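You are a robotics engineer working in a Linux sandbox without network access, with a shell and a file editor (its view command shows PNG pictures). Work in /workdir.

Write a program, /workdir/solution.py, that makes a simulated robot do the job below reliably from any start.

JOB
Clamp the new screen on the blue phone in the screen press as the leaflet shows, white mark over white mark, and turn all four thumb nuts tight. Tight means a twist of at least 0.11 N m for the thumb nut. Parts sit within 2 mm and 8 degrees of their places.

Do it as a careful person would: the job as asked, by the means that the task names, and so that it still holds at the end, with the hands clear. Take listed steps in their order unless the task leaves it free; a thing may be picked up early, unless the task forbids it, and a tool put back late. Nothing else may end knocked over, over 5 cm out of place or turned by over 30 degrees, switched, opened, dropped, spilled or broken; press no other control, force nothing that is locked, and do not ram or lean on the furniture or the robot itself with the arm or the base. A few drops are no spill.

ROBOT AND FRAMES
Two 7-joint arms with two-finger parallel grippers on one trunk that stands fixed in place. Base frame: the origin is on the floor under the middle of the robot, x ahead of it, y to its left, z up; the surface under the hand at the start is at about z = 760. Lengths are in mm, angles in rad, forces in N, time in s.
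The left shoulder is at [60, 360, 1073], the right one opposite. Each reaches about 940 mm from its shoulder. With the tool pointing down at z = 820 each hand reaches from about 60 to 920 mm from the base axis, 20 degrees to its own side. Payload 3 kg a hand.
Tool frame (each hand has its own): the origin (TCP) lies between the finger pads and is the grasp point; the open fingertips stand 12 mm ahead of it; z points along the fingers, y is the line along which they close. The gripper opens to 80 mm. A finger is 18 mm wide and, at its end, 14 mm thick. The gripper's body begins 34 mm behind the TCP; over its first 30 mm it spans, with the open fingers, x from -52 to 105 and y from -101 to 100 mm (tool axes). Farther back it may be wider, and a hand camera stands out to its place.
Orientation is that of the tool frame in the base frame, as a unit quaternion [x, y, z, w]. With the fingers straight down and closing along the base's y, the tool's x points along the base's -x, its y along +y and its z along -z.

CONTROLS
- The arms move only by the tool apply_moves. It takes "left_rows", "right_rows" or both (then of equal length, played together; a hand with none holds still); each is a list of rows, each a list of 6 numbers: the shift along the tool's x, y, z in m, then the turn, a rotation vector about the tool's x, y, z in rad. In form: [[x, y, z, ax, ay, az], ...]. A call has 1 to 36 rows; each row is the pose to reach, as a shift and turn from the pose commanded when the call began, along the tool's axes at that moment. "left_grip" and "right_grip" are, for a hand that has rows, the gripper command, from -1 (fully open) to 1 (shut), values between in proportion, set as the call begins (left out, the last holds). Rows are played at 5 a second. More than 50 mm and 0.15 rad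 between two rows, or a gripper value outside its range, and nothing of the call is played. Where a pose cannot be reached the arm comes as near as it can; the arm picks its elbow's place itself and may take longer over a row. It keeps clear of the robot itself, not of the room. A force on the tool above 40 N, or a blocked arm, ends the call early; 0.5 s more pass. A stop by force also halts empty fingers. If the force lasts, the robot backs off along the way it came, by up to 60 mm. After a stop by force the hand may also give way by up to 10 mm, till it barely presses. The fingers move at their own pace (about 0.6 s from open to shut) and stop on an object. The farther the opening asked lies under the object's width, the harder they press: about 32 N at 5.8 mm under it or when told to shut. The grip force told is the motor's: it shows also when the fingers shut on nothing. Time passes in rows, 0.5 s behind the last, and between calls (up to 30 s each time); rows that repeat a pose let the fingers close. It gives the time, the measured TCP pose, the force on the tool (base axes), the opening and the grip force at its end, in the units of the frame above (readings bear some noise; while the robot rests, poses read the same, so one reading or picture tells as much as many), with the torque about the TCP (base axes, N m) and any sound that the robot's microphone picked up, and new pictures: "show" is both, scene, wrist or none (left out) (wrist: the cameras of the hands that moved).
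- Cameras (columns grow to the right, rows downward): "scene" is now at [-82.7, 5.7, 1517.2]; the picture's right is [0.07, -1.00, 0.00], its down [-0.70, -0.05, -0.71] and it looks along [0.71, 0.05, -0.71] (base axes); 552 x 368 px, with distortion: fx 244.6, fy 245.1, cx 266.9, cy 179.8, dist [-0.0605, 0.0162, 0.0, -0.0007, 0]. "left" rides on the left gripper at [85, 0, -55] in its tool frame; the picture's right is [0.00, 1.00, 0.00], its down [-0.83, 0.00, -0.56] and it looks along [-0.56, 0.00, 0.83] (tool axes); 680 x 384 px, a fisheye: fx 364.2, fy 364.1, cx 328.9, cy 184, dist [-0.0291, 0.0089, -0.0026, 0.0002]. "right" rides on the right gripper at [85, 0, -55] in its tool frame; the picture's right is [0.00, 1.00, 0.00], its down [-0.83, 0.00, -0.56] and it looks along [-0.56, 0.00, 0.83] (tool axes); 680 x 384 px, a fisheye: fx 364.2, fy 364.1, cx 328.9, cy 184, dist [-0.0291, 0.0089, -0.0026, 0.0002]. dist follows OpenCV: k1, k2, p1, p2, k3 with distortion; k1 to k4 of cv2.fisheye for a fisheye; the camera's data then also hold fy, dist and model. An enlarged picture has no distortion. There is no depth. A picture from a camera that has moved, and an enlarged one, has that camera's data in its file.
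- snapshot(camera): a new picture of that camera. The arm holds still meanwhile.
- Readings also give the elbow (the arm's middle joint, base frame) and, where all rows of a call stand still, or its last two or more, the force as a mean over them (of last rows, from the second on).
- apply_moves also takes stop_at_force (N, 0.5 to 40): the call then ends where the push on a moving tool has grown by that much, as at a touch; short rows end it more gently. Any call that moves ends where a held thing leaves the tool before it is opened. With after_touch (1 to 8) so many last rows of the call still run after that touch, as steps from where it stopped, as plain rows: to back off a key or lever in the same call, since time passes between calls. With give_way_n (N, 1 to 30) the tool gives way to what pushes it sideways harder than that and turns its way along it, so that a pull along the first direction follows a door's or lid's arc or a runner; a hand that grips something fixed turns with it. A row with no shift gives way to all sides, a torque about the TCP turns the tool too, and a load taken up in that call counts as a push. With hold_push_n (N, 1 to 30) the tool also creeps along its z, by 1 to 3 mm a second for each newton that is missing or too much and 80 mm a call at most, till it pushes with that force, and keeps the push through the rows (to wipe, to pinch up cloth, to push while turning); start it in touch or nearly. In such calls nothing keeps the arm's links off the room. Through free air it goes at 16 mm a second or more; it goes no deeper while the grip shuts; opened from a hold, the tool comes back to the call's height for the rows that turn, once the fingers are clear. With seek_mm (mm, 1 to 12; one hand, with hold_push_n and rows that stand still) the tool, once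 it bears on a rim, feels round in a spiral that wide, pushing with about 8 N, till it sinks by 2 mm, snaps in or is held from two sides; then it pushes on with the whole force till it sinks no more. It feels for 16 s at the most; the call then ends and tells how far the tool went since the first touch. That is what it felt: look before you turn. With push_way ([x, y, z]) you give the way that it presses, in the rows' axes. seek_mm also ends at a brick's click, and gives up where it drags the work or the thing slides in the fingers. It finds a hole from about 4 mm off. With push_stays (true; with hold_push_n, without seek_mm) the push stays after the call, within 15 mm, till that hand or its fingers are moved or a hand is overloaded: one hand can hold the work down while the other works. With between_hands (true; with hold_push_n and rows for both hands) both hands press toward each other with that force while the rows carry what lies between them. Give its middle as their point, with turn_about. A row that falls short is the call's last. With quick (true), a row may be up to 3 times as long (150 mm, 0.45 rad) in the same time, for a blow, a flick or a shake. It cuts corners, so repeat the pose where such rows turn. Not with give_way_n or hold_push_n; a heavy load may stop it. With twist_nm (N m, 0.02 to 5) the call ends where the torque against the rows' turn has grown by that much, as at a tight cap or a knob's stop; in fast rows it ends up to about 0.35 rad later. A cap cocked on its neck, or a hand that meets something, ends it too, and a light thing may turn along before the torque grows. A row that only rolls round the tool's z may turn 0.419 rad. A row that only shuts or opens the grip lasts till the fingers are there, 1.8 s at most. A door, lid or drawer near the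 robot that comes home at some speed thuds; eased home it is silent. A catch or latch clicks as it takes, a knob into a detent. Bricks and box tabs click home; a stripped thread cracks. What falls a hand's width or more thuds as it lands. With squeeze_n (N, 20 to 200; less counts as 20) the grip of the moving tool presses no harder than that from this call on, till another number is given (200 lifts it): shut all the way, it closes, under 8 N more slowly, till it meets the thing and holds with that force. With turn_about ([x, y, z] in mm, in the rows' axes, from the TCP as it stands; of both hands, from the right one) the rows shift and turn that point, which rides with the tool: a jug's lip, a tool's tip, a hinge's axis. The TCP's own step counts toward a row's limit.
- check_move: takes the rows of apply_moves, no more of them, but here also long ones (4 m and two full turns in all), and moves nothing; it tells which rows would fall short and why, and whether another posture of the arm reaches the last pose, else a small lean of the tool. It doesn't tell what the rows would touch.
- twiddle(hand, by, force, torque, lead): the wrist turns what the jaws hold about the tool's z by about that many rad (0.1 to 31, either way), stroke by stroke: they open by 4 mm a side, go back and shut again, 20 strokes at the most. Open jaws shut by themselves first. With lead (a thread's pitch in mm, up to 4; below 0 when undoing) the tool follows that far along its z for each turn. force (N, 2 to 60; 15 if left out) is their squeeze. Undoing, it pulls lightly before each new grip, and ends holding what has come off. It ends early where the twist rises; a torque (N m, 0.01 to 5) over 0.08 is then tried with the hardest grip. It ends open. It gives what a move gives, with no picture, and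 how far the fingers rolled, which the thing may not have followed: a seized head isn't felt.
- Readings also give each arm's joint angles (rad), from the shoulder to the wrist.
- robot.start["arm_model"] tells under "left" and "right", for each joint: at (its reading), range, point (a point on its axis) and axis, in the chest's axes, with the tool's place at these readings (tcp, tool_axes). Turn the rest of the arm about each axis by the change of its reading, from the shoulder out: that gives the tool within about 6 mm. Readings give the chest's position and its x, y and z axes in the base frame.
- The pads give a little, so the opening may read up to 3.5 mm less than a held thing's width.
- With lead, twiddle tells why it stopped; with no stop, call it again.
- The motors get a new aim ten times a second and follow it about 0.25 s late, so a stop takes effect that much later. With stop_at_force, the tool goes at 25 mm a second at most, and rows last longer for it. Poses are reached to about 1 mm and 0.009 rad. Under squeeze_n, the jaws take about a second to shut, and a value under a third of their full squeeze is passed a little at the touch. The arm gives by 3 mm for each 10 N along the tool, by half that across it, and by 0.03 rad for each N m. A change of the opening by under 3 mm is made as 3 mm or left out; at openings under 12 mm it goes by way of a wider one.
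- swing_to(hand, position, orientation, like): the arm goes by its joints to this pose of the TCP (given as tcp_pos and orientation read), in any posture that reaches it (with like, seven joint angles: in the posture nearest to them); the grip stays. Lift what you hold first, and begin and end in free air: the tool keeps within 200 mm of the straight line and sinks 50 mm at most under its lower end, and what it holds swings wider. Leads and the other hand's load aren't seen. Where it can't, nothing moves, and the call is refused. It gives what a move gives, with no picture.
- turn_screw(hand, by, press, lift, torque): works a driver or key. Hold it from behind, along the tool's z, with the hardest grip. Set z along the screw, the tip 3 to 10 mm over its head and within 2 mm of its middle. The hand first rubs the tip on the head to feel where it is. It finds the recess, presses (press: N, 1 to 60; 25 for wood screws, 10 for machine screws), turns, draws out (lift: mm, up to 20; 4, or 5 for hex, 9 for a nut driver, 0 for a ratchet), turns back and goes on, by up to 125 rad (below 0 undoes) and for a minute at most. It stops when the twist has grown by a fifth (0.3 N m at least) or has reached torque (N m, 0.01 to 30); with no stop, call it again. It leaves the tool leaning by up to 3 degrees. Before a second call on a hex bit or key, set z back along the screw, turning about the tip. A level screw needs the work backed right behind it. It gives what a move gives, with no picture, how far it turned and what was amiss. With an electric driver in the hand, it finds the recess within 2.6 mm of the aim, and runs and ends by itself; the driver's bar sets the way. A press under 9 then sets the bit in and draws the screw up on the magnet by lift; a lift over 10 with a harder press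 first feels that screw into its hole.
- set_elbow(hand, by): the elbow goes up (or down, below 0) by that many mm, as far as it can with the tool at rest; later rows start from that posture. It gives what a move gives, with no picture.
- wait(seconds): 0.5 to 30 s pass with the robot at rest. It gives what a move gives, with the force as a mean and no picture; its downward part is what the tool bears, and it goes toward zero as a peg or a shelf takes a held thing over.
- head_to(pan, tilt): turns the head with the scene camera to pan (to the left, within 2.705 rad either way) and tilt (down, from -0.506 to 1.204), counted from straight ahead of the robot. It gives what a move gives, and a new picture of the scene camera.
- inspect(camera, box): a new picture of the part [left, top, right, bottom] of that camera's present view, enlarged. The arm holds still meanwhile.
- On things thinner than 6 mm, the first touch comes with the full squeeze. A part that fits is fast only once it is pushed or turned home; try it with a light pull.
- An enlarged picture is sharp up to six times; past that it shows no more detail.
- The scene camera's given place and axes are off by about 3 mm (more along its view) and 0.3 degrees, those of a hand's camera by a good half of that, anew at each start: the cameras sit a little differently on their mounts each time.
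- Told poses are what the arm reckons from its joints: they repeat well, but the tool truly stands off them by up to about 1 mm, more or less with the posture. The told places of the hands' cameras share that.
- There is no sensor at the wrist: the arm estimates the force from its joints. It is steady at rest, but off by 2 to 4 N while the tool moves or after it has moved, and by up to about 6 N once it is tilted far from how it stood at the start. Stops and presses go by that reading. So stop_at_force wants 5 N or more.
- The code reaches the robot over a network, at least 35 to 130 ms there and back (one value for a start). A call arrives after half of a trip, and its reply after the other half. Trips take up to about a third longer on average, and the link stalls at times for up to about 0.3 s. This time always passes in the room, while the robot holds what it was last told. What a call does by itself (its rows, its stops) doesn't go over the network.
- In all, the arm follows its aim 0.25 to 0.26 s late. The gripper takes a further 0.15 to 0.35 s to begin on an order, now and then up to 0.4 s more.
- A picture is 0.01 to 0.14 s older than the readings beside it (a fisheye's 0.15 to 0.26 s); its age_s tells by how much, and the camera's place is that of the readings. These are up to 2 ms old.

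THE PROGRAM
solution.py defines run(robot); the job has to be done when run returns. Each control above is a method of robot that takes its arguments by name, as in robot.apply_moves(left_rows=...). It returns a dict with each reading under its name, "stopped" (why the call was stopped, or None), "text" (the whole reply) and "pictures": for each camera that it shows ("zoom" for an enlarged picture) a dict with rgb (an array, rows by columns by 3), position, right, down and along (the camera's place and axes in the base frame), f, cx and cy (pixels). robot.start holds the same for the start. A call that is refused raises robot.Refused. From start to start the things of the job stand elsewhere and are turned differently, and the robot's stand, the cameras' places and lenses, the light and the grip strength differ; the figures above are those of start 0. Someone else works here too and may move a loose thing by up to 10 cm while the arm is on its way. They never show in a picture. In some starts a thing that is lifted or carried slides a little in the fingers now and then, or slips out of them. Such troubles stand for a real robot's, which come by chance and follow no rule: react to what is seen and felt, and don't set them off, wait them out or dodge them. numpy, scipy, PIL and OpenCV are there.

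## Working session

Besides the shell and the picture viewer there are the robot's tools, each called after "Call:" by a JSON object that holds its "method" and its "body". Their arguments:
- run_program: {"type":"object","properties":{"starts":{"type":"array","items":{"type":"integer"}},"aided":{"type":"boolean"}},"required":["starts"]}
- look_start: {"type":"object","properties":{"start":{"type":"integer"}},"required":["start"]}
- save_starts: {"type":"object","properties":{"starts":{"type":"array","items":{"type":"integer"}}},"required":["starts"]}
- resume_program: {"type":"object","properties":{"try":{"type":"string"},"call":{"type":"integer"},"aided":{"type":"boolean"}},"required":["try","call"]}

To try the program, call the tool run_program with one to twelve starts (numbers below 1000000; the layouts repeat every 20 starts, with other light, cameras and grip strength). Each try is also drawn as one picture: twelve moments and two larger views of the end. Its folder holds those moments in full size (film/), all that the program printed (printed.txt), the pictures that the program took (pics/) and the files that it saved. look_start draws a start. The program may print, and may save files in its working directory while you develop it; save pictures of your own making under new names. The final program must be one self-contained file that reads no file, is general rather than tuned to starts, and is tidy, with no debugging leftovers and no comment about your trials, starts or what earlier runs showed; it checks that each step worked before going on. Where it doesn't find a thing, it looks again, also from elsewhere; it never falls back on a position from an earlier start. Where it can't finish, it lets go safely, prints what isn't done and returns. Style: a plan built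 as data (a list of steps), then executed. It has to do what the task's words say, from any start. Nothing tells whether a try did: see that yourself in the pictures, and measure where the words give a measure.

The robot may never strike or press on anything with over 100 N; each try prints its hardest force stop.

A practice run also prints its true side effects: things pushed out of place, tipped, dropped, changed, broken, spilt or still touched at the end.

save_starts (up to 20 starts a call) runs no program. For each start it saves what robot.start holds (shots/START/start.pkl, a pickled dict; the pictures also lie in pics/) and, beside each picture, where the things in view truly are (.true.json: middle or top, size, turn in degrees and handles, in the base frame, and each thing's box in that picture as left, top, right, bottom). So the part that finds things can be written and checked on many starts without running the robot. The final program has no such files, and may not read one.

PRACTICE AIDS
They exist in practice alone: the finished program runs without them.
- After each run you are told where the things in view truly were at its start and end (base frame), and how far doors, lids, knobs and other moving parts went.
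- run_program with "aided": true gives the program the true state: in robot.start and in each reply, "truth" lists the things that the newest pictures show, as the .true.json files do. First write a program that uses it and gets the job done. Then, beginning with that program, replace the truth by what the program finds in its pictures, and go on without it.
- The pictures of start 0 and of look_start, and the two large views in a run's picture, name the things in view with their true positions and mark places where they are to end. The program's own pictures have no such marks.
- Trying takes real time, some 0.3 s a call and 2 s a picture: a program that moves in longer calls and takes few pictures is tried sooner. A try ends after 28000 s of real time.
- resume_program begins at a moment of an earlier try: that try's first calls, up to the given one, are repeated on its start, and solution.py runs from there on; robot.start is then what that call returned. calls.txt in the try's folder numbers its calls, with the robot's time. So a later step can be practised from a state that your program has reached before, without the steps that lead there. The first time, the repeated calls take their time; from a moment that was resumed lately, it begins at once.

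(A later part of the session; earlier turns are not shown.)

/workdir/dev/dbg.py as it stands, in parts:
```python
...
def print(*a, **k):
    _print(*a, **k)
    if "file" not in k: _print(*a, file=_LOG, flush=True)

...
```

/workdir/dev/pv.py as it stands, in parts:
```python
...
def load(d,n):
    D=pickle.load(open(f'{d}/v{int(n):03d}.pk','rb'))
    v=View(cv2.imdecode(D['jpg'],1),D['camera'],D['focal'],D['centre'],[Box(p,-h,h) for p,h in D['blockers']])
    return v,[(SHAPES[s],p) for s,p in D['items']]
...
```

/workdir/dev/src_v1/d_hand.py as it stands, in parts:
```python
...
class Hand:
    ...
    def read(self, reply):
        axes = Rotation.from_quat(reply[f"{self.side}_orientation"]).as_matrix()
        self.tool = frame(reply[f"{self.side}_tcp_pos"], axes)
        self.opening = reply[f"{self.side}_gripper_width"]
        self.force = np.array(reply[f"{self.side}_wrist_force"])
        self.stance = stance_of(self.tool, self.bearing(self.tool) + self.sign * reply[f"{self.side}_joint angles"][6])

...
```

Call:
{"method": "run_program", "body": {"starts": [40,41,42,43,44,45,46,47,48,49,32,39], "aided": true}}

```text
start 40: the program ran to its end; ended at 1425 s after 617 calls; force stops 0; side effects: none; picture: runs/026_start40/film.png
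truly, at the start (base frame, mm): bed pad middle [741.0, 235.0, 775.0], turned -90.0 degrees; screenless phone middle [655.0, 235.0, 771.0], turned -90.0 degrees; new screen middle [569.0, 235.0, 775.0], turned -90.0 degrees; cushion pad middle [741.0, -155.0, 775.0], turned -90.0 degrees; press plate middle [655.0, -155.0, 770.0], turned -90.0 degrees; clamp bar middle [687.0, 375.0, 770.0], turned -84.0 degrees; clamp bar middle [714.0, -294.0, 771.0], turned -39.0 degrees; thick washer middle [529.0, -115.0, 769.0], turned -17.0 degrees; thick washer middle [606.0, -9.0, 769.0], turned 14.0 degrees; thick washer middle [581.0, -103.0, 769.0], turned 162.0 degrees; thick washer middle [524.0, 123.0, 769.0], turned -81.0 degrees; thumb nut middle [510.0, 232.0, 768.0], turned 8.0 degrees; thumb nut middle [510.0, 306.0, 768.0], turned -180.0 degrees; thumb nut middle [589.0, -165.0, 773.0], turned 59.0 degrees; thumb nut middle [533.0, -62.0, 773.0], turned 36.0 degrees; job board middle [655.0, 40.0, 766.0], turned -90.0 degrees
truly, at the end (base frame, mm): bed pad middle [716.0, 40.0, 784.0], turned -90.0 degrees; screenless phone middle [716.0, 40.0, 790.0], turned -90.0 degrees; new screen middle [716.0, 40.0, 795.0], turned -90.0 degrees; cushion pad middle [716.0, 40.0, 799.0], turned -90.0 degrees; press plate middle [716.0, 41.0, 806.0], turned -90.0 degrees; clamp bar middle [717.0, 80.0, 815.0], turned -90.0 degrees; clamp bar middle [717.0, 0.0, 815.0], turned -90.0 degrees; thick washer middle [759.0, 0.0, 823.0], turned -53.0 degrees; thick washer middle [673.0, -1.0, 823.0], turned 16.0 degrees; thick washer middle [673.0, 80.0, 822.0], turned 158.0 degrees; thick washer middle [759.0, 80.0, 823.0], turned -172.0 degrees; thumb nut middle [674.0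, 0.0, 833.0], turned 0.0 degrees; thumb nut middle [759.0, 81.0, 833.0], turned 179.0 degrees; thumb nut middle [673.0, 80.0, 832.0], turned -120.0 degrees; thumb nut middle [760.0, 1.0, 833.0], turned 31.0 degrees
truly, parts that move: picture frame strut turns from -88 (shut) to 0 (open) degrees: 0 at the start, 0 to 0 on the way, 0 at the end
Setback: the blue phone is not where it was.
The screen is clamped and all four nuts are tight.

start 41: the program ran to its end; ended at 1416 s after 651 calls; force stops 0; side effects: none; picture: runs/026_start41/film.png
truly, at the start (base frame, mm): bed pad middle [641.0, 285.0, 775.0], turned -90.0 degrees; screenless phone middle [555.0, 285.0, 771.0], turned -90.0 degrees; new screen middle [469.0, 285.0, 775.0], turned -90.0 degrees; cushion pad middle [641.0, -105.0, 775.0], turned -90.0 degrees; press plate middle [485.0, -89.0, 770.0], turned 23.0 degrees; clamp bar middle [466.0, 409.0, 771.0], turned -129.0 degrees; clamp bar middle [486.0, -251.0, 769.0], turned 116.0 degrees; thick washer middle [429.0, 180.0, 769.0], turned -164.0 degrees; thick washer middle [437.0, 139.0, 769.0], turned 10.0 degrees; thick washer middle [536.0, 133.0, 769.0], turned 163.0 degrees; thick washer middle [532.0, 93.0, 769.0], turned -59.0 degrees; thumb nut middle [500.0, 4.0, 773.0], turned 137.0 degrees; thumb nut middle [485.0, 171.0, 773.0], turned 35.0 degrees; thumb nut middle [471.0, 54.0, 773.0], turned 144.0 degrees; thumb nut middle [409.0, 2.0, 768.0], turned -107.0 degrees; job board middle [555.0, 90.0, 766.0], turned -90.0 degrees
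truly, at the end (base frame, mm): bed pad middle [616.0, 90.0, 784.0], turned -90.0 degrees; screenless phone middle [616.0, 90.0, 790.0], turned -90.0 degrees; new screen middle [616.0, 90.0, 795.0], turned -90.0 degrees; cushion pad middle [616.0, 90.0, 799.0], turned -90.0 degrees; press plate middle [616.0, 90.0, 806.0], turned 90.0 degrees; clamp bar middle [616.0, 49.0, 815.0], turned -90.0 degrees; clamp bar middle [616.0, 130.0, 815.0], turned 89.0 degrees; thick washer middle [659.0, 130.0, 823.0], turned 78.0 degrees; thick washer middle [573.0, 49.0, 823.0], turned 8.0 degrees; thick washer middle [660.0, 51.0, 823.0], turned 29.0 degrees; thick washer middle [573.0, 130.0, 822.0], turned -61.0 degrees; thumb nut middle [573.0, 130.0, 832.0], turned -32.0 degrees; thumb nut middle [659.0, 130.0, 833.0], turned 34.0 degrees; thumb nut middle [659.0, 50.0, 833.0], turned 150.0 degrees; thumb nut middle [573.0, 50.0, 833.0], turned -120.0 degrees; picture frame strut middle [625.0, -576.0, 798.0], turned to 0.0 degrees (shut -88.0, open 0.0)
truly, parts that move: picture frame strut turns from -88 (shut) to 0 (open) degrees: 0 at the start, 0 to 0 on the way, 0 at the end
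Setback: the left arm was stopped: stopped in row 2 (left hand): the held thing left the tool; the commanded pose is now the measured one.
The screen is clamped and all four nuts are tight.

start 42: the program ran to its end; ended at 1508 s after 589 calls; force stops 0; side effects: none; picture: runs/026_start42/film.png
truly, at the start (base frame, mm): bed pad middle [591.0, 185.0, 775.0], turned -90.0 degrees; screenless phone middle [505.0, 185.0, 771.0], turned -90.0 degrees; new screen middle [419.0, 185.0, 775.0], turned -90.0 degrees; cushion pad middle [591.0, -205.0, 775.0], turned -90.0 degrees; press plate middle [505.0, -205.0, 770.0], turned -90.0 degrees; clamp bar middle [525.0, 292.0, 771.0], turned -90.0 degrees; clamp bar middle [584.0, -331.0, 771.0], turned 57.0 degrees; thick washer middle [363.0, -53.0, 766.0], turned 112.0 degrees; thick washer middle [366.0, 15.0, 767.0], turned -110.0 degrees; thick washer middle [440.0, 302.0, 769.0], turned 166.0 degrees; thick washer middle [441.0, -128.0, 769.0], turned 171.0 degrees; thumb nut middle [410.0, -86.0, 773.0], turned 1.0 degrees; thumb nut middle [462.0, -41.0, 773.0], turned 113.0 degrees; thumb nut middle [378.0, -173.0, 773.0], turned 147.0 degrees; thumb nut middle [500.0, -305.0, 773.0], turned 2.0 degrees; leaflet middle [745.0, 30.0, 893.0], turned -90.0 degrees
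truly, at the end (base frame, mm): bed pad middle [566.0, -10.0, 784.0], turned -90.0 degrees; screenless phone middle [566.0, -10.0, 790.0], turned -90.0 degrees; new screen middle [566.0, -10.0, 795.0], turned -90.0 degrees; cushion pad middle [566.0, -10.0, 799.0], turned -90.0 degrees; press plate middle [567.0, -11.0, 806.0], turned -90.0 degrees; clamp bar middle [567.0, 29.0, 815.0], turned -91.0 degrees; clamp bar middle [567.0, -51.0, 814.0], turned 90.0 degrees; thick washer middle [610.0, -51.0, 822.0], turned 64.0 degrees; thick washer middle [523.0, -49.0, 823.0], turned -82.0 degrees; thick washer middle [609.0, 29.0, 823.0], turned 69.0 degrees; thick washer middle [523.0, 30.0, 823.0], turned -151.0 degrees; thumb nut middle [609.0, 30.0, 833.0], turned -2.0 degrees; thumb nut middle [523.0, -50.0, 833.0], turned 120.0 degrees; thumb nut middle [609.0, -50.0, 832.0], turned -57.0 degrees; thumb nut middle [523.0, 30.0, 833.0], turned -31.0 degrees; picture frame strut middle [575.0, -676.0, 798.0], turned to 0.0 degrees (shut -88.0, open 0.0)
truly, parts that move: picture frame strut turns from -88 (shut) to 0 (open) degrees: 0 at the start, 0 to 0 on the way, 0 at the end
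The screen is clamped and all four nuts are tight.

start 43: the program ran to its end; ended at 1439 s after 634 calls; force stops 0; side effects: none; picture: runs/026_start43/film.png
truly, at the start (base frame, mm): bed pad middle [741.0, 235.0, 775.0], turned -90.0 degrees; screenless phone middle [655.0, 235.0, 771.0], turned -90.0 degrees; new screen middle [569.0, 235.0, 775.0], turned -90.0 degrees; cushion pad middle [741.0, -155.0, 775.0], turned -90.0 degrees; press plate middle [655.0, -155.0, 770.0], turned -90.0 degrees; clamp bar middle [572.0, 350.0, 771.0], turned 66.0 degrees; clamp bar middle [586.0, -267.0, 771.0], turned -78.0 degrees; thick washer middle [731.0, 380.0, 763.0], turned 29.0 degrees; thick washer middle [507.0, 173.0, 763.0], turned -8.0 degrees; thick washer middle [625.0, -58.0, 769.0], turned 20.0 degrees; thick washer middle [506.0, 83.0, 763.0], turned 45.0 degrees; thumb nut middle [553.0, -98.0, 773.0], turned -149.0 degrees; thumb nut middle [563.0, -48.0, 773.0], turned 147.0 degrees; thumb nut middle [585.0, 80.0, 773.0], turned 103.0 degrees; thumb nut middle [525.0, -186.0, 773.0], turned 103.0 degrees; job board middle [655.0, 40.0, 766.0], turned -90.0 degrees
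truly, at the end (base frame, mm): bed pad middle [717.0, 41.0, 784.0], turned -90.0 degrees; screenless phone middle [716.0, 40.0, 790.0], turned -90.0 degrees; new screen middle [716.0, 41.0, 796.0], turned -90.0 degrees; cushion pad middle [717.0, 41.0, 800.0], turned -90.0 degrees; press plate middle [717.0, 40.0, 806.0], turned -90.0 degrees; clamp bar middle [716.0, 81.0, 816.0], turned 90.0 degrees; clamp bar middle [717.0, 0.0, 815.0], turned -89.0 degrees; thick washer middle [759.0, 0.0, 822.0], turned 25.0 degrees; thick washer middle [759.0, 80.0, 824.0], turned -8.0 degrees; thick washer middle [673.0, 79.0, 824.0], turned -34.0 degrees; thick washer middle [674.0, 0.0, 823.0], turned 47.0 degrees; thumb nut middle [760.0, 0.0, 833.0], turned -89.0 degrees; thumb nut middle [674.0, 0.0, 833.0], turned 151.0 degrees; thumb nut middle [760.0, 80.0, 834.0], turned 107.0 degrees; thumb nut middle [674.0, 80.0, 834.0], turned 100.0 degrees
Setback: the clamp bar is not where it was.
The screen is clamped and all four nuts are tight.

start 44: the program ran to its end; ended at 1367 s after 594 calls; force stops 0; side effects: none; picture: runs/026_start44/film.png
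truly, at the start (base frame, mm): bed pad middle [691.0, 285.0, 775.0], turned -90.0 degrees; screenless phone middle [605.0, 285.0, 771.0], turned -90.0 degrees; new screen middle [519.0, 285.0, 775.0], turned -90.0 degrees; cushion pad middle [691.0, -105.0, 775.0], turned -90.0 degrees; press plate middle [605.0, -105.0, 770.0], turned -90.0 degrees; clamp bar middle [602.0, 424.0, 771.0], turned 50.0 degrees; clamp bar middle [685.0, -226.0, 771.0], turned 78.0 degrees; thick washer middle [476.0, 163.0, 769.0], turned -170.0 degrees; thick washer middle [564.0, 142.0, 769.0], turned -58.0 degrees; thick washer middle [570.0, 99.0, 769.0], turned 81.0 degrees; thick washer middle [483.0, -28.0, 769.0], turned 6.0 degrees; thumb nut middle [462.0, 19.0, 769.0], turned 25.0 degrees; thumb nut middle [506.0, -106.0, 773.0], turned 37.0 degrees; thumb nut middle [514.0, 139.0, 773.0], turned -169.0 degrees; thumb nut middle [519.0, 59.0, 773.0], turned 40.0 degrees; job board middle [605.0, 90.0, 766.0], turned -90.0 degrees
truly, at the end (base frame, mm): bed pad middle [666.0, 90.0, 784.0], turned -90.0 degrees; screenless phone middle [666.0, 91.0, 790.0], turned -90.0 degrees; new screen middle [666.0, 90.0, 795.0], turned -90.0 degrees; cushion pad middle [666.0, 90.0, 799.0], turned -90.0 degrees; press plate middle [666.0, 90.0, 806.0], turned -90.0 degrees; clamp bar middle [667.0, 130.0, 815.0], turned 90.0 degrees; clamp bar middle [666.0, 51.0, 814.0], turned 90.0 degrees; thick washer middle [710.0, 130.0, 823.0], turned -169.0 degrees; thick washer middle [624.0, 50.0, 823.0], turned -68.0 degrees; thick washer middle [709.0, 50.0, 822.0], turned 84.0 degrees; thick washer middle [623.0, 131.0, 823.0], turned -1.0 degrees; thumb nut middle [623.0, 50.0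, 833.0], turned 39.0 degrees; thumb nut middle [623.0, 130.0, 833.0], turned 40.0 degrees; thumb nut middle [709.0, 130.0, 833.0], turned 172.0 degrees; thumb nut middle [709.0, 50.0, 832.0], turned -174.0 degrees; picture frame strut middle [675.0, -576.0, 798.0], turned to 0.0 degrees (shut -88.0, open 0.0)
truly, parts that move: picture frame strut turns from -88 (shut) to 0 (open) degrees: 0 at the start, 0 to 0 on the way, 0 at the end
The screen is clamped and all four nuts are tight.

start 45: the program ran to its end; ended at 1573 s after 687 calls; force stops 0; side effects: none; picture: runs/026_start45/film.png
truly, at the start (base frame, mm): bed pad middle [641.0, 285.0, 775.0], turned -90.0 degrees; screenless phone middle [555.0, 285.0, 771.0], turned -90.0 degrees; new screen middle [469.0, 285.0, 775.0], turned -90.0 degrees; cushion pad middle [641.0, -105.0, 775.0], turned -90.0 degrees; press plate middle [555.0, -105.0, 770.0], turned -90.0 degrees; clamp bar middle [527.0, 413.0, 771.0], turned -45.0 degrees; clamp bar middle [560.0, -232.0, 771.0], turned 51.0 degrees; thick washer middle [417.0, 373.0, 767.0], turned 22.0 degrees; thick washer middle [428.0, 81.0, 769.0], turned 149.0 degrees; thick washer middle [407.0, 176.0, 763.0], turned -162.0 degrees; thick washer middle [481.0, -76.0, 769.0], turned -28.0 degrees; thumb nut middle [666.0, 417.0, 773.0], turned -156.0 degrees; thumb nut middle [412.0, -111.0, 769.0], turned 93.0 degrees; thumb nut middle [412.0, 263.0, 768.0], turned 154.0 degrees; thumb nut middle [452.0, -188.0, 773.0], turned -69.0 degrees; job board middle [555.0, 90.0, 766.0], turned -90.0 degrees
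truly, at the end (base frame, mm): bed pad middle [617.0, 90.0, 784.0], turned -90.0 degrees; screenless phone middle [616.0, 89.0, 790.0], turned -89.0 degrees; new screen middle [616.0, 89.0, 796.0], turned -90.0 degrees; cushion pad middle [617.0, 89.0, 800.0], turned -90.0 degrees; press plate middle [617.0, 89.0, 806.0], turned -90.0 degrees; clamp bar middle [616.0, 50.0, 815.0], turned -90.0 degrees; clamp bar middle [616.0, 130.0, 815.0], turned 90.0 degrees; thick washer middle [574.0, 49.0, 824.0], turned 22.0 degrees; thick washer middle [659.0, 50.0, 823.0], turned 153.0 degrees; thick washer middle [659.0, 130.0, 823.0], turned -158.0 degrees; thick washer middle [574.0, 130.0, 824.0], turned -51.0 degrees; thumb nut middle [660.0, 50.0, 833.0], turned -147.0 degrees; thumb nut middle [574.0, 49.0, 834.0], turned 164.0 degrees; thumb nut middle [659.0, 130.0, 833.0], turned 164.0 degrees; thumb nut middle [573.0, 129.0, 834.0], turned -122.0 degrees; picture frame strut middle [625.0, -576.0, 798.0], turned to 0.0 degrees (shut -88.0, open 0.0)
truly, parts that move: picture frame strut turns from -88 (shut) to 0 (open) degrees: 0 at the start, 0 to 0 on the way, 0 at the end
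Setback: the washer is not where it was.
The screen is clamped and all four nuts are tight.

start 46: the program ran to its end; ended at 1366 s after 604 calls; force stops 0; side effects: none; picture: runs/026_start46/film.png
truly, at the start (base frame, mm): bed pad middle [641.0, 185.0, 775.0], turned -90.0 degrees; screenless phone middle [555.0, 185.0, 771.0], turned -90.0 degrees; new screen middle [469.0, 185.0, 775.0], turned -90.0 degrees; cushion pad middle [641.0, -205.0, 775.0], turned -90.0 degrees; press plate middle [555.0, -205.0, 770.0], turned -90.0 degrees; clamp bar middle [616.0, 317.0, 771.0], turned 100.0 degrees; clamp bar middle [458.0, -263.0, 771.0], turned -91.0 degrees; thick washer middle [538.0, -32.0, 769.0], turned 5.0 degrees; thick washer middle [426.0, -185.0, 769.0], turned -169.0 degrees; thick washer middle [406.0, 64.0, 763.0], turned 52.0 degrees; thick washer middle [567.0, -320.0, 769.0], turned 163.0 degrees; thumb nut middle [409.0, 149.0, 768.0], turned 6.0 degrees; thumb nut middle [413.0, -141.0, 770.0], turned 94.0 degrees; thumb nut middle [430.0, -223.0, 773.0], turned 172.0 degrees; thumb nut middle [478.0, -44.0, 773.0], turned 87.0 degrees; job board middle [555.0, -10.0, 766.0], turned -90.0 degrees
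truly, at the end (base frame, mm): bed pad middle [616.0, -10.0, 784.0], turned -90.0 degrees; screenless phone middle [617.0, -9.0, 790.0], turned -90.0 degrees; new screen middle [616.0, -9.0, 796.0], turned -89.0 degrees; cushion pad middle [616.0, -10.0, 800.0], turned -90.0 degrees; press plate middle [617.0, -10.0, 806.0], turned -90.0 degrees; clamp bar middle [617.0, 30.0, 815.0], turned 90.0 degrees; clamp bar middle [616.0, -50.0, 815.0], turned -90.0 degrees; thick washer middle [574.0, 30.0, 824.0], turned 3.0 degrees; thick washer middle [574.0, -51.0, 823.0], turned -173.0 degrees; thick washer middle [659.0, 30.0, 823.0], turned 52.0 degrees; thick washer middle [659.0, -50.0, 823.0], turned 160.0 degrees; thumb nut middle [573.0, 30.0, 834.0], turned -38.0 degrees; thumb nut middle [574.0, -50.0, 833.0], turned -172.0 degrees; thumb nut middle [659.0, 30.0, 833.0], turned -25.0 degrees; thumb nut middle [660.0, -50.0, 833.0], turned 90.0 degrees; picture frame strut middle [625.0, -676.0, 798.0], turned to 0.0 degrees (shut -88.0, open 0.0)
truly, parts that move: picture frame strut turns from -88 (shut) to 0 (open) degrees: 0 at the start, 0 to 0 on the way, 0 at the end
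The screen is clamped and all four nuts are tight.

start 47: the program ran to its end; ended at 1436 s after 658 calls; force stops 0; side effects: none; picture: runs/026_start47/film.png
truly, at the start (base frame, mm): bed pad middle [591.0, 335.0, 775.0], turned -90.0 degrees; screenless phone middle [505.0, 335.0, 771.0], turned -90.0 degrees; new screen middle [419.0, 335.0, 775.0], turned -90.0 degrees; cushion pad middle [591.0, -55.0, 775.0], turned -90.0 degrees; press plate middle [405.0, 75.0, 770.0], turned 132.0 degrees; clamp bar middle [525.0, 442.0, 771.0], turned -90.0 degrees; clamp bar middle [604.0, -186.0, 771.0], turned 63.0 degrees; thick washer middle [446.0, -31.0, 769.0], turned -26.0 degrees; thick washer middle [413.0, 213.0, 769.0], turned -96.0 degrees; thick washer middle [396.0, -52.0, 769.0], turned 61.0 degrees; thick washer middle [359.0, 263.0, 763.0], turned 120.0 degrees; thumb nut middle [509.0, 482.0, 768.0], turned -107.0 degrees; thumb nut middle [432.0, 450.0, 773.0], turned 68.0 degrees; thumb nut middle [364.0, 215.0, 770.0], turned 131.0 degrees; thumb nut middle [416.0, -129.0, 773.0], turned -72.0 degrees; leaflet middle [745.0, 180.0, 893.0], turned -90.0 degrees
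truly, at the end (base frame, mm): bed pad middle [566.0, 141.0, 784.0], turned -89.0 degrees; screenless phone middle [565.0, 140.0, 790.0], turned -90.0 degrees; new screen middle [567.0, 140.0, 796.0], turned -92.0 degrees; cushion pad middle [566.0, 140.0, 800.0], turned -89.0 degrees; press plate middle [566.0, 141.0, 806.0], turned 91.0 degrees; clamp bar middle [567.0, 100.0, 815.0], turned -90.0 degrees; clamp bar middle [566.0, 180.0, 815.0], turned 91.0 degrees; thick washer middle [609.0, 100.0, 823.0], turned 162.0 degrees; thick washer middle [608.0, 182.0, 824.0], turned 56.0 degrees; thick washer middle [523.0, 100.0, 823.0], turned 63.0 degrees; thick washer middle [523.0, 179.0, 823.0], turned -88.0 degrees; thumb nut middle [523.0, 100.0, 833.0], turned -117.0 degrees; thumb nut middle [609.0, 180.0, 834.0], turned 22.0 degrees; thumb nut middle [523.0, 180.0, 833.0], turned -65.0 degrees; thumb nut middle [609.0, 100.0, 833.0], turned -63.0 degrees; picture frame strut middle [575.0, -526.0, 798.0], turned to 0.0 degrees (shut -88.0, open 0.0)
truly, parts that move: picture frame strut turns from -88 (shut) to 0 (open) degrees: 0 at the start, 0 to 0 on the way, 0 at the end
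Setback: the fingers met something on the way to the red bed pad.
Setback: the fingers met something on the way to the red bed pad.
Setback: the right arm was stopped: the pose is out of reach.
The screen is clamped and all four nuts are tight.

start 48: the program ran to its end; ended at 1683 s after 782 calls; force stops 0; side effects: none; picture: runs/026_start48/film.png
truly, at the start (base frame, mm): bed pad middle [641.0, 285.0, 775.0], turned -90.0 degrees; screenless phone middle [555.0, 285.0, 771.0], turned -90.0 degrees; new screen middle [469.0, 285.0, 775.0], turned -90.0 degrees; cushion pad middle [641.0, -105.0, 775.0], turned -90.0 degrees; press plate middle [555.0, -105.0, 770.0], turned -90.0 degrees; clamp bar middle [570.0, 430.0, 769.0], turned -82.0 degrees; clamp bar middle [651.0, -243.0, 771.0], turned 164.0 degrees; thick washer middle [457.0, -13.0, 769.0], turned 131.0 degrees; thick washer middle [445.0, -88.0, 769.0], turned -22.0 degrees; thick washer middle [487.0, -114.0, 769.0], turned -41.0 degrees; thick washer middle [478.0, -233.0, 769.0], turned -132.0 degrees; thumb nut middle [675.0, 398.0, 773.0], turned -5.0 degrees; thumb nut middle [432.0, 141.0, 773.0], turned 35.0 degrees; thumb nut middle [510.0, 63.0, 773.0], turned -90.0 degrees; thumb nut middle [407.0, 56.0, 767.0], turned -141.0 degrees; job board middle [555.0, 90.0, 766.0], turned -90.0 degrees
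truly, at the end (base frame, mm): bed pad middle [617.0, 91.0, 784.0], turned -90.0 degrees; screenless phone middle [618.0, 90.0, 790.0], turned -90.0 degrees; new screen middle [619.0, 90.0, 796.0], turned -91.0 degrees; cushion pad middle [617.0, 90.0, 800.0], turned -90.0 degrees; press plate middle [617.0, 90.0, 807.0], turned -90.0 degrees; clamp bar middle [618.0, 130.0, 816.0], turned -91.0 degrees; clamp bar middle [617.0, 49.0, 815.0], turned 90.0 degrees; thick washer middle [661.0, 130.0, 824.0], turned 100.0 degrees; thick washer middle [575.0, 50.0, 823.0], turned -37.0 degrees; thick washer middle [660.0, 50.0, 823.0], turned 173.0 degrees; thick washer middle [575.0, 130.0, 824.0], turned 64.0 degrees; thumb nut middle [574.0, 130.0, 834.0], turned 50.0 degrees; thumb nut middle [660.0, 130.0, 834.0], turned 7.0 degrees; thumb nut middle [660.0, 50.0, 833.0], turned -97.0 degrees; thumb nut middle [574.0, 50.0, 833.0], turned -134.0 degrees; picture frame strut middle [625.0, -576.0, 798.0], turned to 0.0 degrees (shut -88.0, open 0.0)
truly, parts that move: picture frame strut turns from -88 (shut) to 0 (open) degrees: 0 at the start, 0 to 0 on the way, 0 at the end
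Setback: the left arm was stopped: stopped in row 5 (left hand): the held thing left the tool; the commanded pose is now the measured one.
Setback: the fingers find no room at the new screen.
Setback: the new screen is not where it was.
Setback: the right arm was stopped: stopped in row 5 (right hand): the held thing left the tool; the commanded pose is now the measured one.
Setback: the washer is not where it was.
Setback: the fingers find no room at the washer.
The screen is clamped and all four nuts are tight.

start 49: the program ran to its end; ended at 1494 s after 612 calls; force stops 0; side effects: none; picture: runs/026_start49/film.png
truly, at the start (base frame, mm): bed pad middle [541.0, 235.0, 775.0], turned -90.0 degrees; screenless phone middle [455.0, 235.0, 771.0], turned -90.0 degrees; new screen middle [369.0, 235.0, 775.0], turned -90.0 degrees; cushion pad middle [541.0, -155.0, 775.0], turned -90.0 degrees; press plate middle [337.0, -148.0, 770.0], turned -106.0 degrees; clamp bar middle [545.0, 375.0, 770.0], turned -40.0 degrees; clamp bar middle [481.0, -295.0, 770.0], turned 164.0 degrees; thick washer middle [316.0, 303.0, 767.0], turned -101.0 degrees; thick washer middle [322.0, 103.0, 769.0], turned -90.0 degrees; thick washer middle [330.0, 57.0, 769.0], turned -114.0 degrees; thick washer middle [471.0, -123.0, 769.0], turned -46.0 degrees; thumb nut middle [426.0, -6.0, 773.0], turned -69.0 degrees; thumb nut middle [404.0, 80.0, 773.0], turned -100.0 degrees; thumb nut middle [455.0, -189.0, 773.0], turned 29.0 degrees; thumb nut middle [308.0, 211.0, 768.0], turned 88.0 degrees; leaflet middle [695.0, 80.0, 893.0], turned -90.0 degrees
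truly, at the end (base frame, mm): bed pad middle [517.0, 40.0, 784.0], turned -90.0 degrees; screenless phone middle [517.0, 40.0, 790.0], turned -90.0 degrees; new screen middle [516.0, 40.0, 796.0], turned -89.0 degrees; cushion pad middle [517.0, 39.0, 800.0], turned -90.0 degrees; press plate middle [517.0, 39.0, 806.0], turned -90.0 degrees; clamp bar middle [516.0, -1.0, 815.0], turned -90.0 degrees; clamp bar middle [517.0, 79.0, 816.0], turned 90.0 degrees; thick washer middle [474.0, 79.0, 824.0], turned -102.0 degrees; thick washer middle [560.0, -2.0, 823.0], turned -91.0 degrees; thick washer middle [474.0, -1.0, 823.0], turned -113.0 degrees; thick washer middle [561.0, 79.0, 823.0], turned -50.0 degrees; thumb nut middle [474.0, 0.0, 833.0], turned 164.0 degrees; thumb nut middle [560.0, -1.0, 833.0], turned -82.0 degrees; thumb nut middle [560.0, 79.0, 833.0], turned 150.0 degrees; thumb nut middle [474.0, 80.0, 834.0], turned 107.0 degrees; picture frame strut middle [525.0, -626.0, 798.0], turned to 0.0 degrees (shut -88.0, open 0.0)
truly, parts that move: picture frame strut turns from -88 (shut) to 0 (open) degrees: 0 at the start, 0 to 0 on the way, 0 at the end
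The screen is clamped and all four nuts are tight.

start 32: the program ran to its end; ended at 1476 s after 654 calls; force stops 0; side effects: none; picture: runs/026_start32/film.png
truly, at the start (base frame, mm): bed pad middle [641.0, 235.0, 775.0], turned -90.0 degrees; screenless phone middle [555.0, 235.0, 771.0], turned -90.0 degrees; new screen middle [469.0, 235.0, 775.0], turned -90.0 degrees; cushion pad middle [641.0, -155.0, 775.0], turned -90.0 degrees; press plate middle [482.0, -150.0, 770.0], turned -158.0 degrees; clamp bar middle [575.0, 342.0, 771.0], turned -90.0 degrees; clamp bar middle [659.0, -267.0, 771.0], turned 99.0 degrees; thick washer middle [434.0, 92.0, 769.0], turned 149.0 degrees; thick washer middle [453.0, 17.0, 769.0], turned -111.0 degrees; thick washer middle [559.0, -275.0, 769.0], turned -170.0 degrees; thick washer middle [482.0, -278.0, 769.0], turned -102.0 degrees; thumb nut middle [410.0, 236.0, 768.0], turned 74.0 degrees; thumb nut middle [510.0, 67.0, 773.0], turned -90.0 degrees; thumb nut middle [460.0, 136.0, 773.0], turned -84.0 degrees; thumb nut middle [412.0, -50.0, 770.0], turned 47.0 degrees; leaflet middle [795.0, 80.0, 893.0], turned -90.0 degrees
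truly, at the end (base frame, mm): bed pad middle [616.0, 40.0, 784.0], turned -90.0 degrees; screenless phone middle [616.0, 40.0, 790.0], turned -90.0 degrees; new screen middle [616.0, 40.0, 796.0], turned -90.0 degrees; cushion pad middle [617.0, 40.0, 800.0], turned -90.0 degrees; press plate middle [617.0, 40.0, 806.0], turned -90.0 degrees; clamp bar middle [616.0, 80.0, 815.0], turned -90.0 degrees; clamp bar middle [617.0, 0.0, 815.0], turned 90.0 degrees; thick washer middle [659.0, 80.0, 823.0], turned 150.0 degrees; thick washer middle [574.0, 0.0, 823.0], turned -112.0 degrees; thick washer middle [574.0, 81.0, 824.0], turned -67.0 degrees; thick washer middle [660.0, 0.0, 823.0], turned -112.0 degrees; thumb nut middle [573.0, 0.0, 833.0], turned -32.0 degrees; thumb nut middle [573.0, 80.0, 833.0], turned 109.0 degrees; thumb nut middle [659.0, 0.0, 833.0], turned -81.0 degrees; thumb nut middle [659.0, 80.0, 833.0], turned 37.0 degrees; picture frame strut middle [625.0, -626.0, 798.0], turned to 0.0 degrees (shut -88.0, open 0.0)
truly, parts that move: picture frame strut turns from -88 (shut) to 0 (open) degrees: 0 at the start, 0 to 0 on the way, 0 at the end
Setback: the new screen is not where it was.
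Setback: the right arm was stopped: stopped in row 2 (right hand): the held thing left the tool; the commanded pose is now the measured one.
The screen is clamped and all four nuts are tight.

start 39: the program ran to its end; ended at 1896 s after 769 calls; force stops 0; side effects: none; picture: runs/026_start39/film.png
truly, at the start (base frame, mm): bed pad middle [691.0, 235.0, 775.0], turned -90.0 degrees; screenless phone middle [605.0, 235.0, 771.0], turned -90.0 degrees; new screen middle [519.0, 235.0, 775.0], turned -90.0 degrees; cushion pad middle [691.0, -155.0, 775.0], turned -90.0 degrees; press plate middle [605.0, -155.0, 770.0], turned -90.0 degrees; clamp bar middle [649.0, 353.0, 771.0], turned -89.0 degrees; clamp bar middle [689.0, -302.0, 770.0], turned 8.0 degrees; thick washer middle [537.0, -82.0, 769.0], turned 155.0 degrees; thick washer middle [467.0, 266.0, 768.0], turned 89.0 degrees; thick washer middle [503.0, 106.0, 769.0], turned 107.0 degrees; thick washer middle [458.0, -111.0, 763.0], turned -168.0 degrees; thumb nut middle [473.0, -70.0, 773.0], turned -149.0 degrees; thumb nut middle [538.0, -182.0, 773.0], turned 10.0 degrees; thumb nut middle [519.0, -282.0, 773.0], turned 52.0 degrees; thumb nut middle [564.0, 4.0, 773.0], turned 71.0 degrees; job board middle [605.0, 40.0, 766.0], turned -90.0 degrees
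truly, at the end (base frame, mm): bed pad middle [666.0, 40.0, 784.0], turned -90.0 degrees; screenless phone middle [666.0, 41.0, 790.0], turned -90.0 degrees; new screen middle [666.0, 42.0, 795.0], turned -90.0 degrees; cushion pad middle [666.0, 41.0, 800.0], turned -90.0 degrees; press plate middle [666.0, 40.0, 806.0], turned -90.0 degrees; clamp bar middle [666.0, 80.0, 815.0], turned -90.0 degrees; clamp bar middle [666.0, 0.0, 815.0], turned 90.0 degrees; thick washer middle [624.0, 80.0, 824.0], turned 152.0 degrees; thick washer middle [711.0, 80.0, 823.0], turned -30.0 degrees; thick washer middle [624.0, 0.0, 823.0], turned 109.0 degrees; thick washer middle [709.0, 0.0, 822.0], turned -167.0 degrees; thumb nut middle [709.0, 80.0, 833.0], turned -14.0 degrees; thumb nut middle [623.0, 80.0, 834.0], turned -16.0 degrees; thumb nut middle [709.0, 0.0, 832.0], turned -45.0 degrees; thumb nut middle [623.0, 0.0, 833.0], turned 127.0 degrees; picture frame strut middle [675.0, -626.0, 798.0], turned to 0.0 degrees (shut -88.0, open 0.0)
truly, parts that move: picture frame strut turns from -88 (shut) to 0 (open) degrees: 0 at the start, 0 to 0 on the way, 0 at the end
The screen is clamped and all four nuts are tight.
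```

View /workdir/runs/026_start42/film.png

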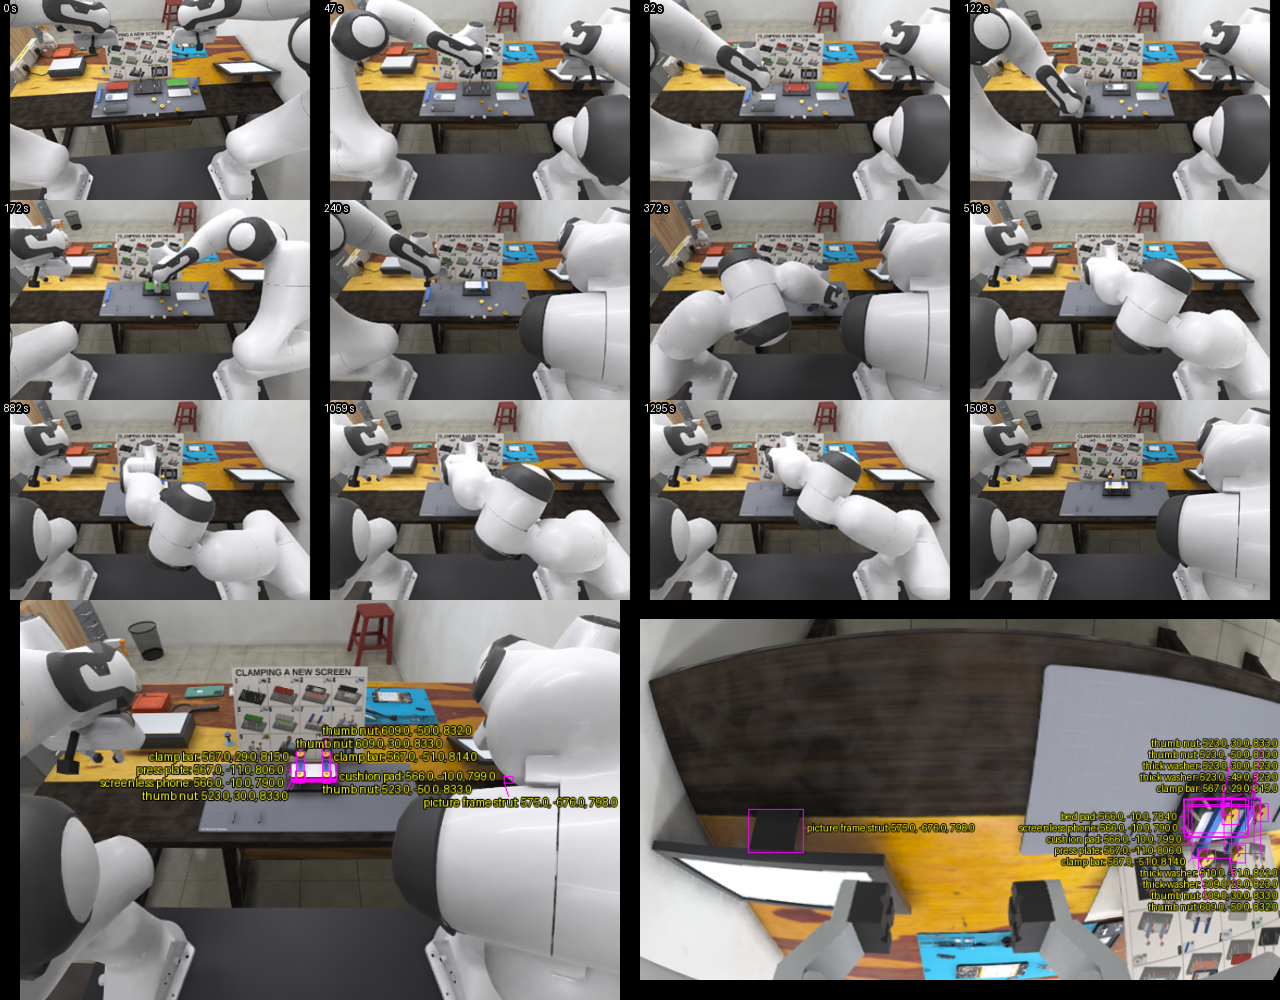

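```bash
cd /workdir; ls runs/026_start42/film; ls start0 start0/pics; python3 -c "
import json
T=json.load(open('shots/0/pics/000_scene.true.json'))
for t in T['things']: print({k:v for k,v in t.items() if k!='box'})" | cut -c1-260 | awk 'NR<3||NR>14'; grep -E "^(twiddle|nut|==.*(nut|ight))" runs/026_start42/log.txt | tail -52 | cut -c1-120 | sed 's/the twist at the wrist rose to the torque asked for/TIGHT/' | paste - - | cut -c1-200
```

```text
00_0s.png
01_47s.png
02_82s.png
03_122s.png
04_172s.png
05_240s.png
06_372s.png
07_516s.png
08_882s.png
09_1059s.png
10_1295s.png
11_1508s.png
start0:
pics

start0/pics:
000_left.json
000_left.png
000_right.json
000_right.png
000_scene.json
000_scene.png
{'name': 'bed pad', 'centre': [741.0, 235.0, 775.0], 'size': [140.0, 59.0, 5.0], 'yaw': -90.0, 'tilt': 0, 'foot_top_z': [773.0, 778.0]}
{'name': 'screenless phone', 'centre': [655.0, 235.0, 771.0], 'size': [140.0, 59.0, 9.0], 'yaw': -90.0, 'tilt': 0, 'foot_top_z': [766.0, 775.0]}
{'name': 'thumb nut', 'centre': [533.0, -62.0, 773.0], 'size': [26.0, 26.0, 14.0], 'yaw': 36.0, 'tilt': 0, 'foot_top_z': [766.0, 780.0]}
{'name': 'job board', 'centre': [655.0, 40.0, 766.0], 'size': [660.0, 270.0, 13.0], 'yaw': -90.0, 'tilt': 0, 'foot_top_z': [760.0, 773.0]}
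nut (43, 40) 0.97 [42.94 40.06 65.87] [-0.1 -0.4 21.8] 0.0 #81	twiddle 18.8 17.453 7 None [609.5   30.3  848.6   -1.76   0.    -0.  ] 592.6 
twiddle 1.4 1.396 2 None [609.5   30.1  848.2   -1.06   0.01  -0.01] 614.8 	== 19 run the near right nut down to 3 turns call 414 clock 615.8 
nut (-43, -40) 0.99 [-42.96 -39.95  65.77] [-0.2 -0.1 -0.4] 0.0 #83	twiddle 18.8 17.628 7 None [523.3  -49.7  847.9   -1.93   0.01   0.01] 688.6 
twiddle 1.2 1.222 2 None [523.8  -49.9  847.1   -1.06   0.01   0.01] 710.2 	== 20 run the far right nut down to 3 turns call 424 clock 711.1 
nut (43, -40) 1.0 [ 42.96 -40.    65.67] [-0.  -0.2  2.9] 0.0 #85	twiddle 18.8 17.453 7 None [609.1  -50.2  848.3   -1.75  -0.01  -0.  ] 785.3 
twiddle 1.4 1.396 2 None [609.3  -49.8  847.9   -1.05  -0.02   0.  ] 806.9 	== 21 run the near left nut down to 3 turns call 434 clock 807.9 
nut (-43, 40) 0.92 [-43.02  40.    65.98] [-0.2 -0.2 28.8] 0.0 #87	twiddle 18.8 17.453 7 None [523.3   30.8  847.5   -1.75  -0.01   0.01] 881.6 
twiddle 1.4 1.396 2 None [523.3   30.3  847.5   -1.06  -0.     0.01] 904.1 	== 22 run the far left nut down to 4.5 turns call 444 clock 905.1 
nut (43, 40) 1.0 [42.96 40.05 62.85] [-0.2 -0.4 21.3] 3.0 #89	twiddle 9.4 9.425 5 None [609.4   30.4  846.9   -0.01   0.01   0.  ] 954.6 
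== 23 run the near right nut down to 4.5 turns call 453 clock 955.6 	nut (-43, -40) 1.0 [-42.91 -39.95  62.72] [-0.2 -0.1 22.9] 3.0 #91
twiddle 9.4 9.425 5 None [522.7  -49.5  845.4   -0.01   0.     0.  ] 1004.2 	== 24 run the far right nut down to 4.5 turns call 462 clock 1005.2 
nut (43, -40) 1.0 [ 42.95 -40.03  62.71] [-0.1 -0.2  9. ] 3.0 #93	twiddle 9.4 9.425 5 None [609.2  -49.6  846.2   -0.01   0.01  -0.  ] 1054.2 
== 25 run the near left nut down to 4.5 turns call 471 clock 1055.3 	nut (-43, 40) 0.93 [-42.93  40.02  62.96] [ 0.  -0.2  7. ] 3.0 #95
twiddle 9.4 9.425 5 None [523.2   30.3  846.7   -0.01   0.     0.  ] 1104.3 	== 26 tighten the nuts crosswise call 480 clock 1105.3 
nut (43, 40) 0.99 [42.96 40.06 61.3 ] [-0.1 -0.3 19.7] 4.5 #97	twiddle 6.3 6.283 4 None [608.7  30.1 845.4  -0.   -0.    0. ] 1142.6 
nut (-43, -40) 1.0 [-42.91 -39.92  61.24] [-0.1 -0.1 22.1] 4.5 #99	twiddle 6.3 6.283 4 None [523.1  -49.7  843.6   -0.    -0.01  -0.01] 1183.3 
nut (43, -40) 0.99 [ 42.98 -40.03  61.18] [-0.  -0.2  6.9] 4.5 #101	twiddle 6.3 6.283 4 None [609.1  -50.   845.    -0.     0.01  -0.  ] 1221.6 
nut (-43, 40) 0.94 [-42.94  39.97  61.4 ] [-0.1 -0.2  8.4] 4.5 #103	twiddle 6.3 6.283 4 None [523.5   30.4  846.    -0.     0.01   0.01] 1260.1 
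nut (43, 40) 0.98 [42.99 40.08 60.22] [-0.2 -0.3 20. ] 5.5 #105	twiddle 6.3 2.723 4 TIGHT [609.2   30.2  844.3    0.99  -0.     0.  ] 1294
nut (-43, -40) 0.99 [-42.94 -39.94  60.31] [-0.1 -0.1 22.1] 5.5 #107	twiddle 6.3 2.897 4 TIGHT [522.5  -50.   844.5    0.92   0.     0.  ] 1332
nut (43, -40) 0.97 [ 43.   -40.04  60.17] [-0.  -0.2  6.9] 5.5 #109	twiddle 6.3 6.283 4 None [609.1  -49.8  843.4   -0.01   0.     0.01] 1372.2 
nut (-43, 40) 0.9 [-42.96  40.    60.45] [-0.  -0.2  9.7] 5.5 #111	twiddle 6.3 3.613 4 TIGHT [523.2   30.3  844.1   -0.13  -0.    -0.  ] 1410
nut (43, 40) 0.96 [42.95 40.02 59.88] [-0.  -0.4  2.4] 5.93 #113	twiddle 6.3 0.209 2 TIGHT [609.8   29.7  844.5   -0.44  -0.     0.  ] 1432
nut (-43, -40) 0.99 [-42.9  -39.96  59.75] [-0.2 -0.1 13.9] 5.96 #115	twiddle 6.3 0.908 2 TIGHT [523.2  -49.5  844.7    0.11   0.    -0.  ] 1457
nut (43, -40) 0.98 [ 43.   -40.    59.13] [-0.1 -0.2 14. ] 6.5 #117	twiddle 6.3 0.733 2 TIGHT [608.4  -49.9  844.1    0.17  -0.     0.01] 1482
nut (-43, 40) 0.87 [-43.01  39.96  59.97] [ 0.1 -0.2  6. ] 6.07 #119	twiddle 6.3 0.035 2 TIGHT [523.2   30.2  844.4   -0.15   0.     0.  ] 1504
```

```bash
cd /workdir && cat > dev/sum.py <<'E'
import re,glob,sys,numpy as np
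np.set_printoptions(precision=2,suppress=True,linewidth=200)
n=lambda s:[float(x) for x in re.findall(r'-?\d+\.\d*',s)]
for f in sorted(glob.glob(f'runs/{sys.argv[1]}_*/log.txt')):
    L=open(f).read().split('\n');z={};turns={};k=None;step='';scr=[];ph=''
    for i,l in enumerate(L):
        if l.startswith('=='): step=l
        if l.startswith('nut '): k=l[4:l.index(')')+1];v=n(l[l.index(')'):]);z[k]=v[3];turns[k]=v[-1];z0=z[k]
        if l.startswith('twiddle'): z[k]-=float(l.split()[2])/6.283;turns[k]+=float(l.split()[2])/6.283
        if 'screen' in step and l.startswith('check'): scr.append(n(l)[1:4]+n(l)[4:7])
        if 'lay the phone' in step and l.startswith('check'): ph=np.array(n(l)[1:3]+n(l)[6:7])
    print(f[9:16],np.array(list(z.values())),round(np.mean(list(z.values()) or [0]),2),np.array(list(turns.values())),'phone',ph,'screen',np.array(scr[-1]) if scr else '',len(scr))
E
python3 dev/sum.py 026
```

```text
start32 [60.24 60.48 59.77 60.56] 60.27 [6.   5.39 6.3  5.53] phone [-0.28 -0.53 -0.  ] screen [ 0.56 -0.42  0.09 -0.8   0.    0.2 ] 1
start39 [60.24 59.48 59.4  60.8 ] 59.98 [5.8  7.99 7.41 6.35] phone [0.3 0.  0. ] screen [ 0.82  0.16  0.98 -0.8  -0.   -0.1 ] 2
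start40 [60.   59.56 59.84 59.41] 59.7 [6.07 6.12 5.91 6.36] phone [-0.05  0.   -0.  ] screen [ 0.76  0.08  1.33  0.1  -0.8  -0.1 ] 1
start41 [60.16 59.68 60.   59.21] 59.76 [5.95 5.93 5.95 6.4 ] phone [-0.4  -0.03  0.1 ] screen [ 0.06 -0.2   0.26 -1.5   0.1  -0.1 ] 1
start42 [59.85 59.61 59.01 59.96] 59.61 [5.96 6.1  6.62 6.08] phone [-0.21  0.36 -0.  ] screen [ 0.41  0.34  0.69  0.3  -0.3  -0.  ] 1
start43 [61.06 59.59 59.62 60.82] 60.27 [5.12 6.02 5.99 5.2 ] phone [ 0.26  0.15 -0.1 ] screen [ 0.62  0.56  1.09 -0.2   0.3  -0.2 ] 1
start44 [60.12 59.56 59.26 59.93] 59.72 [6.02 6.02 6.55 5.89] phone [-0.41 -0.17  0.  ] screen [ 1.02 -0.31  0.82 -0.3  -0.2   0.1 ] 1
start45 [60.38 60.72 60.01 60.48] 60.4 [5.96 5.26 6.28 5.14] phone [0.04 0.27 0.1 ] screen [-0.19  0.29  0.06  0.7   0.1  -0.  ] 1
start46 [60.62 59.95 59.56 60.94] 60.27 [5.48 5.64 6.12 5.08] phone [ 0.45 -0.2   0.1 ] screen [ 1.28  0.46  0.19  0.1  -0.8  -0.  ] 1
start47 [60.98 59.46 60.19 59.97] 60.15 [5.23 5.97 5.98 5.83] phone [-0.33  0.13 -0.1 ] screen [ 0.62 -0.11  1.44  1.2  -0.4  -0.2 ] 1
start48 [61.34 59.48 59.98 60.69] 60.37 [4.91 5.94 6.12 4.95] phone [-0.03 -0.31  0.1 ] screen [-0.78 -0.58  0.18 -0.9  -0.2  -0.3 ] 1
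start49 [60.05 60.33 59.55 60.78] 60.18 [5.69 5.41 6.12 5.1 ] phone [-0.3  -0.28  0.2 ] screen [ 0.46  1.27  0.16  0.7  -0.4   0.2 ] 1
```

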